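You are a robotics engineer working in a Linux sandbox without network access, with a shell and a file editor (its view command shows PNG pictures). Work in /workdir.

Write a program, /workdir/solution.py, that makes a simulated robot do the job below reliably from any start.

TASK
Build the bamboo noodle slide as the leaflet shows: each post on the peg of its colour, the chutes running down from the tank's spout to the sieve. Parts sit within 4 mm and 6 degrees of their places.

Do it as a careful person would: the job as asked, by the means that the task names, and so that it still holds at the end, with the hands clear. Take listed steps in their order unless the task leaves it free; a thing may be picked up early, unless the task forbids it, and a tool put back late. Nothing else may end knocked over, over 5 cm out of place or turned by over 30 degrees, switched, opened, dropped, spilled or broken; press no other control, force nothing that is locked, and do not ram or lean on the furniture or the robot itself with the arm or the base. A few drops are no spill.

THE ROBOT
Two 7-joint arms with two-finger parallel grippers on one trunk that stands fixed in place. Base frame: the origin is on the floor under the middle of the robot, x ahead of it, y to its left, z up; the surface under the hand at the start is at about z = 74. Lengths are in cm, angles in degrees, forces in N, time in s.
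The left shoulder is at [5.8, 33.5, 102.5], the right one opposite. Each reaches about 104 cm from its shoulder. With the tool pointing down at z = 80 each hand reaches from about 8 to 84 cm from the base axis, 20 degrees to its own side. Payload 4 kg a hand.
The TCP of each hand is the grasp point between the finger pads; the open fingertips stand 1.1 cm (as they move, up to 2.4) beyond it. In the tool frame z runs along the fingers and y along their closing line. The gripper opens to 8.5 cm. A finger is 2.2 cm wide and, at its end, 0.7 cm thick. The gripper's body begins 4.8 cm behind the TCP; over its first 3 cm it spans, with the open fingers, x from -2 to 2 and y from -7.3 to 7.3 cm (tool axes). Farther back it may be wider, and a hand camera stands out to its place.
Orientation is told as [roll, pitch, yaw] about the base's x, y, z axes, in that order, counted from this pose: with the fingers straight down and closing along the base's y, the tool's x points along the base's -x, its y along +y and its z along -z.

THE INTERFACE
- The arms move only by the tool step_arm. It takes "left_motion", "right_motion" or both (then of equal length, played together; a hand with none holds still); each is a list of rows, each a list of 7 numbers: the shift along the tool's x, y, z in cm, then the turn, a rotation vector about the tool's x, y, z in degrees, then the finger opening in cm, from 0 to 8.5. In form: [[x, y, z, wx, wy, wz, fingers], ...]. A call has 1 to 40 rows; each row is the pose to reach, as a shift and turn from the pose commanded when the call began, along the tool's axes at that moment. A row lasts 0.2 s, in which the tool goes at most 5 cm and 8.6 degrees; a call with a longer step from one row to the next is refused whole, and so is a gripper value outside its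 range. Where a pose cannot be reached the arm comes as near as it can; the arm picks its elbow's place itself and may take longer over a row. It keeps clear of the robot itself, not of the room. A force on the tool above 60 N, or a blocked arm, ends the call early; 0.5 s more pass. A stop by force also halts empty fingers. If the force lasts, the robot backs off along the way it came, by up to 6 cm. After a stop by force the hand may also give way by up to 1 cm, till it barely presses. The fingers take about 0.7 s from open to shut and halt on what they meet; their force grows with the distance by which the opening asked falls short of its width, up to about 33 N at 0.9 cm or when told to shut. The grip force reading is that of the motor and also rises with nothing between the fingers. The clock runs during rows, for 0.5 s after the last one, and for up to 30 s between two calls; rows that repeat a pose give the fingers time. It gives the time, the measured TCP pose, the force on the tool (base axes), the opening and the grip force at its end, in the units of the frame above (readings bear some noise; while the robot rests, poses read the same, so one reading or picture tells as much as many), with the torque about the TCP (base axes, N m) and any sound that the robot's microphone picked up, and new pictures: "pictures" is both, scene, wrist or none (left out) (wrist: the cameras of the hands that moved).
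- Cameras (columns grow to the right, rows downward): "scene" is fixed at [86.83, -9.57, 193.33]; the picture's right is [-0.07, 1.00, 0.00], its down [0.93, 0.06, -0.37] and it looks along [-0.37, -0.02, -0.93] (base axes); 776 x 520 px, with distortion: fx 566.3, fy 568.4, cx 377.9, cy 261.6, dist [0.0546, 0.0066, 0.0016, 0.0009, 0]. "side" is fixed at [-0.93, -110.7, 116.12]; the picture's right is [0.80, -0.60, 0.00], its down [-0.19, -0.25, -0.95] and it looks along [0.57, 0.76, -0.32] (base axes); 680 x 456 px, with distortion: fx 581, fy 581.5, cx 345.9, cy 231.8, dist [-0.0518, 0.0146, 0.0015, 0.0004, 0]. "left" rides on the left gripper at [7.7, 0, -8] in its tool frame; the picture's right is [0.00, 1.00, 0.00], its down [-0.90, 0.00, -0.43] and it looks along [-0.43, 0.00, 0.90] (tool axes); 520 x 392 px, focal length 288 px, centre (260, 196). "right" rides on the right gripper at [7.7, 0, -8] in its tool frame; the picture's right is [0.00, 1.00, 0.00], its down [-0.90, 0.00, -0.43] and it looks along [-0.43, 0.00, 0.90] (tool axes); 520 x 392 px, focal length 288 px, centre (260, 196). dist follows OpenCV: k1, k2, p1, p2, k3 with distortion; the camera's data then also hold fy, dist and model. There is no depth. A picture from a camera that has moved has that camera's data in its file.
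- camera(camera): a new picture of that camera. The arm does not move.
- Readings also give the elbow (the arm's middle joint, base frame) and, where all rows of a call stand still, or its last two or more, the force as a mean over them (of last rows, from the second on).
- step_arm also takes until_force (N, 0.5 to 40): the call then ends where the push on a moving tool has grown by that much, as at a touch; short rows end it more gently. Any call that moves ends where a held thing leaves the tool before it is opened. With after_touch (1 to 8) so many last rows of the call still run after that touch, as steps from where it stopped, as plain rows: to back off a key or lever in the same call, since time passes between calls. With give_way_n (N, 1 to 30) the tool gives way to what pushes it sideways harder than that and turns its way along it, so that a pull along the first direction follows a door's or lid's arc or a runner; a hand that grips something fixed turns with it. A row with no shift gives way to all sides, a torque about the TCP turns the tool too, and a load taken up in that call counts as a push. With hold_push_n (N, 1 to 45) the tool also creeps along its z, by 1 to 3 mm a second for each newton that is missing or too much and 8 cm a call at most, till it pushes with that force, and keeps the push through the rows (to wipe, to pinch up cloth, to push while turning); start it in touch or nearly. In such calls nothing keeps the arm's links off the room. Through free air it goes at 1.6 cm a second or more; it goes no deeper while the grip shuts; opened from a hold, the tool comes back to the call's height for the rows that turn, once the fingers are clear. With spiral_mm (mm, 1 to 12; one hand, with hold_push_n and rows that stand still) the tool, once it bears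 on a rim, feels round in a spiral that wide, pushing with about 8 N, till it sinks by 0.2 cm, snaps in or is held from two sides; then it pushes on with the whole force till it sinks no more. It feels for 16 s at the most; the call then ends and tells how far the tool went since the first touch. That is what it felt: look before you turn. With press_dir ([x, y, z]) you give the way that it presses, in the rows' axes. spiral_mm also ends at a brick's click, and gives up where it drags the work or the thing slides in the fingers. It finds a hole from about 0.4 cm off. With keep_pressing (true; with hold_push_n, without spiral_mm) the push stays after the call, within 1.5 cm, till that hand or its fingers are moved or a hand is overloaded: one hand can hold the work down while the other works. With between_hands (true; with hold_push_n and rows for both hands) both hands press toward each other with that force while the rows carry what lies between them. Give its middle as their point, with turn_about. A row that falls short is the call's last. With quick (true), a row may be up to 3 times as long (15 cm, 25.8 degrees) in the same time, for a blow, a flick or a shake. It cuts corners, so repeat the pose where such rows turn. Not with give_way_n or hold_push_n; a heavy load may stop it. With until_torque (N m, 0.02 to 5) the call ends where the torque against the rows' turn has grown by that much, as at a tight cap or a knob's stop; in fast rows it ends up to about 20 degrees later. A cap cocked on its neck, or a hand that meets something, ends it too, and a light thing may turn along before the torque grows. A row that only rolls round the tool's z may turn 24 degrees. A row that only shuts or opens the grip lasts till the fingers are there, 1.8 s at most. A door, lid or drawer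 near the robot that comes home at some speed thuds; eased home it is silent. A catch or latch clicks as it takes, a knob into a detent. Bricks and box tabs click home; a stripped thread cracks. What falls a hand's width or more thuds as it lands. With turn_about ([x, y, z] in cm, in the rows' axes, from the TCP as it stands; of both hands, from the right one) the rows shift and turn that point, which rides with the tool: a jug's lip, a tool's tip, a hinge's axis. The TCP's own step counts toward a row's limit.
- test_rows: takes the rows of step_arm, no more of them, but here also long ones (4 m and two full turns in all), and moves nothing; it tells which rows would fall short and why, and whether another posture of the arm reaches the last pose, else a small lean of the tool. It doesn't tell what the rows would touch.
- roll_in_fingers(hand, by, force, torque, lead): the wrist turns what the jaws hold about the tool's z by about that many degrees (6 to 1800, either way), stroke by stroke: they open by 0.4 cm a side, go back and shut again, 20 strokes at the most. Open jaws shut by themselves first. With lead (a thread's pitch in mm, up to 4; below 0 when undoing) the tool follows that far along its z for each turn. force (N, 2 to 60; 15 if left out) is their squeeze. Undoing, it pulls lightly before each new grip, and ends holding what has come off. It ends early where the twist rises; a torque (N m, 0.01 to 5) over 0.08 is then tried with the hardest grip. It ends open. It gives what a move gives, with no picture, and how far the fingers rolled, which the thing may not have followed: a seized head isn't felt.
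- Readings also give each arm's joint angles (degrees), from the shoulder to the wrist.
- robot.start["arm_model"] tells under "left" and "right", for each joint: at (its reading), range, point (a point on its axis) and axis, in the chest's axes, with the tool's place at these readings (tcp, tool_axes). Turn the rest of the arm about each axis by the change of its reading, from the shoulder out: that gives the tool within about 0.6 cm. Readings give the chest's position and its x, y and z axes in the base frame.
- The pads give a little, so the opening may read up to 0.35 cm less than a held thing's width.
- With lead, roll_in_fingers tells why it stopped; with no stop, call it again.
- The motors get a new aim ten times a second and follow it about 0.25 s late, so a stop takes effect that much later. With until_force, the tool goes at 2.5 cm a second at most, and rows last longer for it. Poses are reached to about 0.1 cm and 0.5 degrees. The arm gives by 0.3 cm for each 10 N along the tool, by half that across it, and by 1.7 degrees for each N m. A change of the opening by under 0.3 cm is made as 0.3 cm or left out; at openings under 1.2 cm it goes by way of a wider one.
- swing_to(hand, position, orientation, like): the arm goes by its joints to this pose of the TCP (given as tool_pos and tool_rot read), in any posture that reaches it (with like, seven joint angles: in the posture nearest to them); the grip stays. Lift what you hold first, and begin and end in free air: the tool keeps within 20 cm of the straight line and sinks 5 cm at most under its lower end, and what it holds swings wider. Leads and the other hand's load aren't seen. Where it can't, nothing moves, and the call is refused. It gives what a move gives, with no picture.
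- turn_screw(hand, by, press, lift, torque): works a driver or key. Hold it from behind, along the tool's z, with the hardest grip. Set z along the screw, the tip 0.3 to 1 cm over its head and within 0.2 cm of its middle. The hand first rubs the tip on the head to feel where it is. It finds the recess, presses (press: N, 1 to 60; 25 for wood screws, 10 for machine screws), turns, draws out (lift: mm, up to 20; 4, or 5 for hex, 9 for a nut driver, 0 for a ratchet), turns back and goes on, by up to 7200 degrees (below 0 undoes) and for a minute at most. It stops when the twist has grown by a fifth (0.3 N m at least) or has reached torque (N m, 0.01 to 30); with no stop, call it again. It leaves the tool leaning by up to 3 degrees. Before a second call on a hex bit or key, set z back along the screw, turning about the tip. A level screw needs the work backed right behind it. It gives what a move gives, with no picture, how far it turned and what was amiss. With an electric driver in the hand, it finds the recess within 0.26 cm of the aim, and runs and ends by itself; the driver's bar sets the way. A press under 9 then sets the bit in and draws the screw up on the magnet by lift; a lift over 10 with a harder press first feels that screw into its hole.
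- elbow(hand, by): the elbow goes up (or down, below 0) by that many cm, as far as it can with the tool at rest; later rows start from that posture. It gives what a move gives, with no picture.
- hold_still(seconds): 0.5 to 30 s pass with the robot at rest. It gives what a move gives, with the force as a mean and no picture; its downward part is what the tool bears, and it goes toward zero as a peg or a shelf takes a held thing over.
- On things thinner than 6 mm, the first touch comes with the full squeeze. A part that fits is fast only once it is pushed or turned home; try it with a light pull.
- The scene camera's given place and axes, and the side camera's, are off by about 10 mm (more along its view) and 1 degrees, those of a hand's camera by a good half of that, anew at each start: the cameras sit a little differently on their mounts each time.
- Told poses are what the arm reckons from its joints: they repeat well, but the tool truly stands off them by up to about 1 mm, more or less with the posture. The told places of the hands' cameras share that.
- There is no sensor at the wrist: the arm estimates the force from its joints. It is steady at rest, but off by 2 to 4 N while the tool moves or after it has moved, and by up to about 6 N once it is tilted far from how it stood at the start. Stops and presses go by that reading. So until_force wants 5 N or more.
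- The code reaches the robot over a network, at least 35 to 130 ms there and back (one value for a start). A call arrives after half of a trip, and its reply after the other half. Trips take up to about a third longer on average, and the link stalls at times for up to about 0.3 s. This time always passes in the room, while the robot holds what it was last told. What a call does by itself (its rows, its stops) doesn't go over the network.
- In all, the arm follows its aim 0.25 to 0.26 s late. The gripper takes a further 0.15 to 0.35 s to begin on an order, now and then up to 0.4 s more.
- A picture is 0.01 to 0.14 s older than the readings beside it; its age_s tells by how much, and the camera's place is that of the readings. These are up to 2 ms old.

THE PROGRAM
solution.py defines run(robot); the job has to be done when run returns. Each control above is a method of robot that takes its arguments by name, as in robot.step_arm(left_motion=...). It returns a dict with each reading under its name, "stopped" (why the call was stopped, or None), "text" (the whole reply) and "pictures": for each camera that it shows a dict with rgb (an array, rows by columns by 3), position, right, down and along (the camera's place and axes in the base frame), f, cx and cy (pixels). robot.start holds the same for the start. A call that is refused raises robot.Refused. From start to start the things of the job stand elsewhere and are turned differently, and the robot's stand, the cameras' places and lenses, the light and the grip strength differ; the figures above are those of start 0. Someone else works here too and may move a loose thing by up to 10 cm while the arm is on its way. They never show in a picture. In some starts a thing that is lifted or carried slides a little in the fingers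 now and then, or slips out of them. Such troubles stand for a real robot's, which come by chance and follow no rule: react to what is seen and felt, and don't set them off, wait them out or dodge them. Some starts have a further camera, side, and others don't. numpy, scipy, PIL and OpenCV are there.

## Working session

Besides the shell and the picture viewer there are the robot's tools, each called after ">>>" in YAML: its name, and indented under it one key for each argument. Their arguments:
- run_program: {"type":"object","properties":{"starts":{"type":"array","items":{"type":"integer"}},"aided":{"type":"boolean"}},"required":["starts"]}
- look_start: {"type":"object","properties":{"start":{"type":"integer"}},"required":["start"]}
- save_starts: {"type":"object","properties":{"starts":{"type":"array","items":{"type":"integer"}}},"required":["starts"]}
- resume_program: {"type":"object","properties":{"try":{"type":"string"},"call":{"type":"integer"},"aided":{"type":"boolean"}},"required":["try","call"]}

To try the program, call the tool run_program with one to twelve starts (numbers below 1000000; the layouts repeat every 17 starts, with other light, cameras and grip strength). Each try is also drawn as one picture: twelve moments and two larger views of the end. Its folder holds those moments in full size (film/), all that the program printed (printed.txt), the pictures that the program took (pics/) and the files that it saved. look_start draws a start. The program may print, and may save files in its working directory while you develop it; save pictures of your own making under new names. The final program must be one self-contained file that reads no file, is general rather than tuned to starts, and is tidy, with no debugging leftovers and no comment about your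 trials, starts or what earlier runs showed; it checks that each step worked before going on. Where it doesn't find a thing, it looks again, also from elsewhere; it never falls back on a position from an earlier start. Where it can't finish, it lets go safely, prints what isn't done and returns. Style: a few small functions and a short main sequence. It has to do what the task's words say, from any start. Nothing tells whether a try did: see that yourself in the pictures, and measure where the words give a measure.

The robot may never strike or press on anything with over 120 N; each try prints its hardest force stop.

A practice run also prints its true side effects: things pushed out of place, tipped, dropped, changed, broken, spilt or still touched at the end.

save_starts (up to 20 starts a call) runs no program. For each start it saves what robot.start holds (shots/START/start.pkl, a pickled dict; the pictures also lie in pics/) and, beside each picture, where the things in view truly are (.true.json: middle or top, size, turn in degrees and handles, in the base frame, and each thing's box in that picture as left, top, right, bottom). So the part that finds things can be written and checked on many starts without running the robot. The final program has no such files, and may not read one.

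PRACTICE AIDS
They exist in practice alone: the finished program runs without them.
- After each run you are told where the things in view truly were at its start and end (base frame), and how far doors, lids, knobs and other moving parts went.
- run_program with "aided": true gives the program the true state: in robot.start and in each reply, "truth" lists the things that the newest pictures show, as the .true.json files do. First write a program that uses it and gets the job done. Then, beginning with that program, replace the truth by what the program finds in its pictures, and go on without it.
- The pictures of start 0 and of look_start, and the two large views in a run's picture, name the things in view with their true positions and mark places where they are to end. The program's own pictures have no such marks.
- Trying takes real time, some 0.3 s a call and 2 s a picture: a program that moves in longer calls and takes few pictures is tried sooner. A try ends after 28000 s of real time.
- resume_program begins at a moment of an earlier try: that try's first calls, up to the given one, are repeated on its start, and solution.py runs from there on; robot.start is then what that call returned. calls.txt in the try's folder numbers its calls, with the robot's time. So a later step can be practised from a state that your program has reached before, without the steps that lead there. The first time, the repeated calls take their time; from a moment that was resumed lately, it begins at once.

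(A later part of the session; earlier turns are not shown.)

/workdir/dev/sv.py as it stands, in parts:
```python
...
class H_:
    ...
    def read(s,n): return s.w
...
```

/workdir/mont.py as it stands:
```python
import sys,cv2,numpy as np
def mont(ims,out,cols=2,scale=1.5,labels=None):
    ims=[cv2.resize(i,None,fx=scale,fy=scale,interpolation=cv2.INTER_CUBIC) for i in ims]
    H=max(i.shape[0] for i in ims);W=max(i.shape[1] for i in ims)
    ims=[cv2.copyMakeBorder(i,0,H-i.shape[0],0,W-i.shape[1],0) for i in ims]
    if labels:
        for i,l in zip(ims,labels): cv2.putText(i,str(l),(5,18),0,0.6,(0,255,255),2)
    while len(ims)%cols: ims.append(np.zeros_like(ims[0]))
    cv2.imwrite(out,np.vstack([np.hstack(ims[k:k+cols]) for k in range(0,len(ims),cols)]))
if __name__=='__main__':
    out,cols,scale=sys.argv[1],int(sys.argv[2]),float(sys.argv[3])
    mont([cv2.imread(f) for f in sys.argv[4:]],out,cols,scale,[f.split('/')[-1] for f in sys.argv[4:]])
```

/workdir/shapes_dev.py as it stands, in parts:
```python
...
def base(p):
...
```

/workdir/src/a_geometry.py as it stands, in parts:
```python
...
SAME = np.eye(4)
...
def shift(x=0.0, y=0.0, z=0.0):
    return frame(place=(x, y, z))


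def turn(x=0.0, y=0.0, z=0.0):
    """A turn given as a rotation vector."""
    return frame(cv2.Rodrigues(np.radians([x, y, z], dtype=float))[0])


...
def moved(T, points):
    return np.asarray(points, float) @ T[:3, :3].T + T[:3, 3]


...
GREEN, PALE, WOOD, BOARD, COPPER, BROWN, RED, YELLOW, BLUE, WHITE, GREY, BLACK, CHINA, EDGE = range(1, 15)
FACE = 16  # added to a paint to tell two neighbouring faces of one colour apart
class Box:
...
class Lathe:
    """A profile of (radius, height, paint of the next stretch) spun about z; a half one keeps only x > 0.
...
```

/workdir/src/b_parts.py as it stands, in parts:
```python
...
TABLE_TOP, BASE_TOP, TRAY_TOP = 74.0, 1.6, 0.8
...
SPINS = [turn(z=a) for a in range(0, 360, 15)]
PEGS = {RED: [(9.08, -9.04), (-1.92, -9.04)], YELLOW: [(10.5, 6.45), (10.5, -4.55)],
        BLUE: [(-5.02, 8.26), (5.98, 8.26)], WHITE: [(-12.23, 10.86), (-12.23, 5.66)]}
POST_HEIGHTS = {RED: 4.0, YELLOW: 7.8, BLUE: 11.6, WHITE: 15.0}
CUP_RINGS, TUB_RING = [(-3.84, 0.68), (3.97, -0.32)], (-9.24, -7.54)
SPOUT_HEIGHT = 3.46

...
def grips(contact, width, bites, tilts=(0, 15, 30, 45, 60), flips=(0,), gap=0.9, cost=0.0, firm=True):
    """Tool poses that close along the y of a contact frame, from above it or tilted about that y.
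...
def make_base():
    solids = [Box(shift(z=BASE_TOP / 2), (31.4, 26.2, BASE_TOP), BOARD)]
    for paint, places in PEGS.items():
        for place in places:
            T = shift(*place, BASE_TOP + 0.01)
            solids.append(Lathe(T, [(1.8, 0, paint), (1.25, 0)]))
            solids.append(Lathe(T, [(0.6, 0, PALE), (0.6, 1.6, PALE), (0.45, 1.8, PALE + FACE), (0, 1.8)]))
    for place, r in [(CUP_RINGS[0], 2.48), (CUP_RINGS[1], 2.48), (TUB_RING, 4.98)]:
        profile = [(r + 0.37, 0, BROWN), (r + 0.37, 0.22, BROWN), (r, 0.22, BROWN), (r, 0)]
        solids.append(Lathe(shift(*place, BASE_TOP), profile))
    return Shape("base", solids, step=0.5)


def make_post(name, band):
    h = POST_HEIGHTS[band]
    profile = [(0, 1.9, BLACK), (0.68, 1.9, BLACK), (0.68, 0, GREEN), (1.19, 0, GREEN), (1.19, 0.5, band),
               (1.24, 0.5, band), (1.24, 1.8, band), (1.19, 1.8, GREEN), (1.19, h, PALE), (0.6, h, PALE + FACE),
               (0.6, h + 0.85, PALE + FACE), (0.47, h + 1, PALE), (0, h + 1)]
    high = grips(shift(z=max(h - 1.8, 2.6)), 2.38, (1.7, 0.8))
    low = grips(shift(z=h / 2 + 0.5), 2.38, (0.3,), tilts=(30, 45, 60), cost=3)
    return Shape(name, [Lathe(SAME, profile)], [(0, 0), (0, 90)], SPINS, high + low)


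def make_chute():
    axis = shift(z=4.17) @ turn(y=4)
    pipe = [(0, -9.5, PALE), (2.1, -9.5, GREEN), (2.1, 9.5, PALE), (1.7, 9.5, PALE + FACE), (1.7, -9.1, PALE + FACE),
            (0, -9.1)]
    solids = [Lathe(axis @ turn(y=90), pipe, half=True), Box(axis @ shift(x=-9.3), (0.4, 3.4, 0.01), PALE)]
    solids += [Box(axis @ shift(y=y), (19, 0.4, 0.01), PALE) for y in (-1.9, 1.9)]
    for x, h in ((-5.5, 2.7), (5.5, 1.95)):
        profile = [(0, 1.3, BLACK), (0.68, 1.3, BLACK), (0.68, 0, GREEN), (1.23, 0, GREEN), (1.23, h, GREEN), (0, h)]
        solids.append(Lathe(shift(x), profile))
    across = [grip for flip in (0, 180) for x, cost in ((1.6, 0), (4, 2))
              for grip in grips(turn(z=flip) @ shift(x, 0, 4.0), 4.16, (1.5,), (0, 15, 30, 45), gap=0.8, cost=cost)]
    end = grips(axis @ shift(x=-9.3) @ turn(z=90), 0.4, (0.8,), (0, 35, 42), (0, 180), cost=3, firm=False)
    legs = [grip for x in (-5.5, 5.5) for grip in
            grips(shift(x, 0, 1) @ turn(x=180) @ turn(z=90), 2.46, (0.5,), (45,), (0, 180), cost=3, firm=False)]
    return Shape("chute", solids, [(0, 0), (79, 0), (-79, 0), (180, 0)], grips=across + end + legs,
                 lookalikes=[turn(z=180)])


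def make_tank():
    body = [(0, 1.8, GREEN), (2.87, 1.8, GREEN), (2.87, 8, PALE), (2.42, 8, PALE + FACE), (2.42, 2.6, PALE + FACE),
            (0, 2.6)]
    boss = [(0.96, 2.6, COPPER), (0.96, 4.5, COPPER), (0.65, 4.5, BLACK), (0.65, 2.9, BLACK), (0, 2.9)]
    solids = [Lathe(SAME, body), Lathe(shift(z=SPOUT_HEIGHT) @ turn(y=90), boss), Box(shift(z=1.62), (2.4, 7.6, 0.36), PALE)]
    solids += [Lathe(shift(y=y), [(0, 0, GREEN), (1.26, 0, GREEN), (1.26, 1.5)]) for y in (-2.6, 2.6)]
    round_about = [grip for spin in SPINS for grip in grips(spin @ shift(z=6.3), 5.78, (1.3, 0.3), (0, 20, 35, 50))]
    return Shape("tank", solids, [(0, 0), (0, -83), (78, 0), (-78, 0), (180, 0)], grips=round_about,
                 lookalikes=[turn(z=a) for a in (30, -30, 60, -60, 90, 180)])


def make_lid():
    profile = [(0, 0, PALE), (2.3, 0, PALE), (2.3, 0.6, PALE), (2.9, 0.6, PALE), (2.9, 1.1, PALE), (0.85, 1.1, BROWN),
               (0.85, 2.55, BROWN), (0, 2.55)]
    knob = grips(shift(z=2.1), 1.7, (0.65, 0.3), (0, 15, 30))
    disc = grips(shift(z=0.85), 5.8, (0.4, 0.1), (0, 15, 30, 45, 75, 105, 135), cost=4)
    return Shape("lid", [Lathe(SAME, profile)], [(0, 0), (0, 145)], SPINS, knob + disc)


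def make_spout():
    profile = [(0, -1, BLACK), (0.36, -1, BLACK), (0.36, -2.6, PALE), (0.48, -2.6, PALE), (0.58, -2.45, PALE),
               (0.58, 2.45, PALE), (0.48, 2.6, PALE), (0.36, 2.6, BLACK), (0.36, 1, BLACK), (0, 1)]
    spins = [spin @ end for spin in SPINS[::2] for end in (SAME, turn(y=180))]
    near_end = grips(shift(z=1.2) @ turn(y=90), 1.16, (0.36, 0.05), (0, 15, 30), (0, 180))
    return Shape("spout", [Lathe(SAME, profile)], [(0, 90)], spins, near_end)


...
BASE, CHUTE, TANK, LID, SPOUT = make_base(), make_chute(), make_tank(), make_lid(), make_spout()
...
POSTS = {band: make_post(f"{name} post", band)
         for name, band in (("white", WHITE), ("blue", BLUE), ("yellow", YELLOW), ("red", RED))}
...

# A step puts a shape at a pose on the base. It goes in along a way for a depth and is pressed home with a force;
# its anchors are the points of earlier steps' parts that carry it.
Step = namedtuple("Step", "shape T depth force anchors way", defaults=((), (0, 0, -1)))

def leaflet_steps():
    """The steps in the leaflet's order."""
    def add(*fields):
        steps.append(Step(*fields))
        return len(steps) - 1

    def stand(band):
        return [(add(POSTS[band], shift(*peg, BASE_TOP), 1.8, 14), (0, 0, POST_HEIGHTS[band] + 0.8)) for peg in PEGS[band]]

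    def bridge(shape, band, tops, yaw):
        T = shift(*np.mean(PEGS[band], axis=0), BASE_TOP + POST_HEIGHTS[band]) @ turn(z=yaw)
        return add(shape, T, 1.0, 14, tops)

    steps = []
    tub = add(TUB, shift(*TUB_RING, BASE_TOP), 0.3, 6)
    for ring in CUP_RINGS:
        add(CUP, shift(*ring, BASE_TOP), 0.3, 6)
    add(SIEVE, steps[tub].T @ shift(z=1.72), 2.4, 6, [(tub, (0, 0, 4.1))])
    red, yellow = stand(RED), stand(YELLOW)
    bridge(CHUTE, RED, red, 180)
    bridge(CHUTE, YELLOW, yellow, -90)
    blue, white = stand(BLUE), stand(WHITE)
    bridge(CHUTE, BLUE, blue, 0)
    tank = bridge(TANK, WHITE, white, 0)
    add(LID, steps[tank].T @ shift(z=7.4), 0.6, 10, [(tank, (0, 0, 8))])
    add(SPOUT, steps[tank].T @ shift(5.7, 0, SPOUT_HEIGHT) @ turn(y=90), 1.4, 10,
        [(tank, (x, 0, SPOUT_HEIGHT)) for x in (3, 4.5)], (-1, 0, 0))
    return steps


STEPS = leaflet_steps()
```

View /workdir/v/s_chute.png

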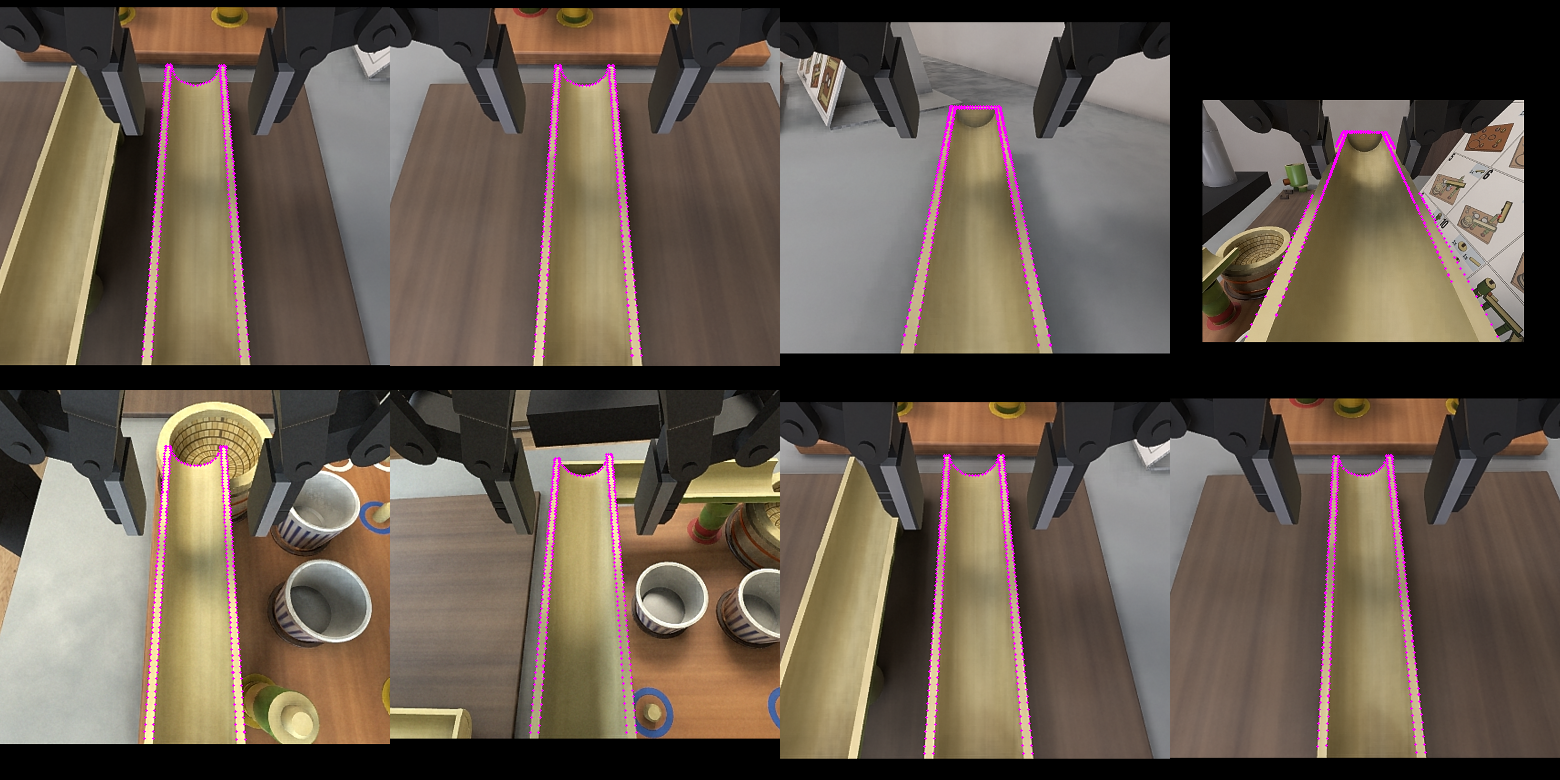

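```bash
cd /workdir; python - <<'EOF'
p='src/b_parts.py';s=open(p).read()
def rep(a,b):
    global s
    assert a in s,a
    s=s.replace(a,b)
rep("""PEGS = {RED: [(9.08, -9.04), (-1.92, -9.04)], YELLOW: [(10.5, 6.45), (10.5, -4.55)],
        BLUE: [(-5.02, 8.26), (5.98, 8.26)], WHITE: [(-12.23, 10.86), (-12.23, 5.66)]}""",
"""PEGS = {RED: [(9.08, -9.08), (-1.92, -9.08)], YELLOW: [(10.5, 6.43), (10.5, -4.57)],
        BLUE: [(-5.02, 8.24), (5.98, 8.24)], WHITE: [(-12.23, 10.84), (-12.23, 5.64)]}""")
rep("[(-3.84, 0.68), (3.97, -0.32)], (-9.24, -7.54)","[(-3.82, 0.63), (3.98, -0.37)], (-9.23, -7.57)")
rep("SPOUT_HEIGHT = 3.46","SPOUT_HEIGHT = 3.42")
rep("(0.6, 1.6, PALE), (0.45, 1.8, PALE + FACE)","(0.6, 1.55, PALE), (0.44, 1.8, PALE + FACE)")
rep("(31.4, 26.2, BASE_TOP)","(31.45, 26.25, BASE_TOP)")
rep("[(CUP_RINGS[0], 2.48), (CUP_RINGS[1], 2.48), (TUB_RING, 4.98)]","[(CUP_RINGS[0], 2.5), (CUP_RINGS[1], 2.5), (TUB_RING, 4.99)]")
rep("[(r + 0.37, 0, BROWN), (r + 0.37, 0.22, BROWN), (r, 0.22, BROWN), (r, 0)]","[(r + 0.34, 0, BROWN), (r + 0.34, 0.27, BROWN), (r, 0.27, BROWN), (r, 0)]")
rep("(1.24, 1.8, band), (1.19, 1.8, GREEN)","(1.24, 1.7, band), (1.19, 1.7, GREEN)")
rep("(0.6, h + 0.85, PALE + FACE), (0.47, h + 1, PALE)","(0.6, h + 0.76, PALE + FACE), (0.45, h + 1, PALE)")
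rep("shift(z=4.17) @ turn(y=4)","shift(z=4.27) @ turn(y=4)")
rep("""(1.7, 9.5, PALE + FACE), (1.7, -9.1, PALE + FACE),
            (0, -9.1)]""","""(1.74, 9.5, PALE + FACE),
            (1.74, -9.1, PALE + FACE), (0, -9.1)]""")
rep("(0.4, 3.4, 0.01)","(0.4, 3.48, 0.01)")
rep("(19, 0.4, 0.01), PALE) for y in (-1.9, 1.9)","(19, 0.36, 0.01), PALE) for y in (-1.92, 1.92)")
rep("((-5.5, 2.7), (5.5, 1.95))","((-5.5, 2.8), (5.5, 2.05))")
rep("shift(x, 0, 4.0), 4.16","shift(x, 0, 4.1), 4.16")
rep("""(2.42, 8, PALE + FACE), (2.42, 2.6, PALE + FACE)""","""(2.44, 8, PALE + FACE), (2.44, 2.6, PALE + FACE)""")
rep("[(0.96, 2.6, COPPER), (0.96, 4.5, COPPER), (0.65, 4.5, BLACK), (0.65, 2.9, BLACK), (0, 2.9)]","[(0.98, 2.6, COPPER), (0.98, 4.5, COPPER), (0.64, 4.5, BLACK), (0.64, 2.9, BLACK), (0, 2.9)]")
rep("""    solids = [Lathe(SAME, body), Lathe(shift(z=SPOUT_HEIGHT) @ turn(y=90), boss), Box(shift(z=1.62), (2.4, 7.6, 0.36), PALE)]
""","""    solids = [Lathe(SAME, body), Lathe(shift(z=SPOUT_HEIGHT) @ turn(y=90), boss),
              Box(shift(z=1.62), (2.4, 7.6, 0.36), PALE)]
""")
rep("""(0.85, 1.1, BROWN),
               (0.85, 2.55, BROWN), (0, 2.55)]""","""(0.89, 1.1, BROWN),
               (0.89, 2.58, BROWN), (0, 2.58)]""")
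rep("grips(shift(z=2.1), 1.7,","grips(shift(z=2.1), 1.78,")
rep("""[(0, -1, BLACK), (0.36, -1, BLACK), (0.36, -2.6, PALE), (0.48, -2.6, PALE), (0.58, -2.45, PALE),
               (0.58, 2.45, PALE), (0.48, 2.6, PALE), (0.36, 2.6, BLACK), (0.36, 1, BLACK), (0, 1)]""",
"""[(0, -1, BLACK), (0.38, -1, BLACK), (0.38, -2.6, PALE), (0.48, -2.6, PALE), (0.6, -2.42, PALE),
               (0.6, 2.42, PALE), (0.48, 2.6, PALE), (0.38, 2.6, BLACK), (0.38, 1, BLACK), (0, 1)]""")
rep("""    near_end = grips(shift(z=1.2) @ turn(y=90), 1.16, (0.36, 0.05), (0, 15, 30), (0, 180))
""","""    near_end = [grip for flip, cost in ((0, 0), (180, 3))
                for grip in grips(shift(z=1.2) @ turn(y=90), 1.2, (0.36, 0.05), (0, 15, 30), (flip,), cost=cost)]
""")
rep("""# A step puts a shape at a pose on the base. It goes in along a way for a depth and is pressed home with a force;
# its anchors are the points of earlier steps' parts that carry it.
Step = namedtuple("Step", "shape T depth force anchors way", defaults=((), (0, 0, -1)))""",
"""# A step puts a shape at a pose on the base. It goes in along a way for a depth; its anchors are the points of
# earlier steps' parts that carry it.
Step = namedtuple("Step", "shape T depth anchors way", defaults=((), (0, 0, -1)))""")
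rep("""        return [(add(POSTS[band], shift(*peg, BASE_TOP), 1.8, 14), (0, 0, POST_HEIGHTS[band] + 0.8)) for peg in PEGS[band]]""",
"""        return [(add(POSTS[band], shift(*peg, BASE_TOP), 1.8), (0, 0, POST_HEIGHTS[band] + 0.8)) for peg in PEGS[band]]""")
rep("add(shape, T, 1.0, 14, tops)","add(shape, T, 1.0, tops)")
s=s.replace("0.3, 6)","0.3)");rep("2.4, 6, [","2.4, [");rep("0.6, 10, [","0.6, [");rep("1.4, 10,\n","1.5,\n");rep("shift(5.7, 0","shift(5.6, 0")
rep("shift(z=1.72)","shift(z=1.78)")
open(p,'w').write(s)
EOF
python - <<'EOF'
exec(open('/workdir/dev/off.py').read())
for g in SPOUT.grips[::4]:
    T=STEPS[17].T@g.T; print(g.cost, moved(T,(7.7,0,-8)).round(1), T[:3,3].round(1), T[:3,2].round(2))
print(STEPS[17].T.round(2))
EOF
```

```text
1.44 [ 6.3  8.2 15.1] [-4.4  8.2 18.2] [-0.5   0.    0.87]
0.0 [2.3 8.2 9.9] [-5.4  8.2 17.9] [-0.  0.  1.]
1.44 [-3.8  8.2  7.4] [-6.5  8.2 18.2] [0.5  0.   0.87]
1.3599999999999999 [ 4.7  8.2 12. ] [-4.8  8.2 17.7] [-0.26  0.    0.97]
1.3599999999999999 [-0.7  8.2  8. ] [-6.1  8.2 17.7] [0.26 0.   0.97]
4.4399999999999995 [-7.1  8.2  7.4] [-4.4  8.2 18.2] [-0.5   0.    0.87]
3.0 [-13.1   8.2   9.9] [-5.4  8.2 17.9] [0. 0. 1.]
4.4399999999999995 [-17.1   8.2  15.1] [-6.5  8.2 18.2] [0.5  0.   0.87]
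4.36 [-10.2   8.2   8. ] [-4.8  8.2 17.7] [-0.26  0.    0.97]
4.36 [-15.6   8.2  12. ] [-6.1  8.2 17.7] [0.26 0.   0.97]
[[ 0.    0.    1.   -6.63]
 [ 0.    1.    0.    8.24]
 [-1.    0.    0.   20.02]
 [ 0.    0.    0.    1.  ]]
```

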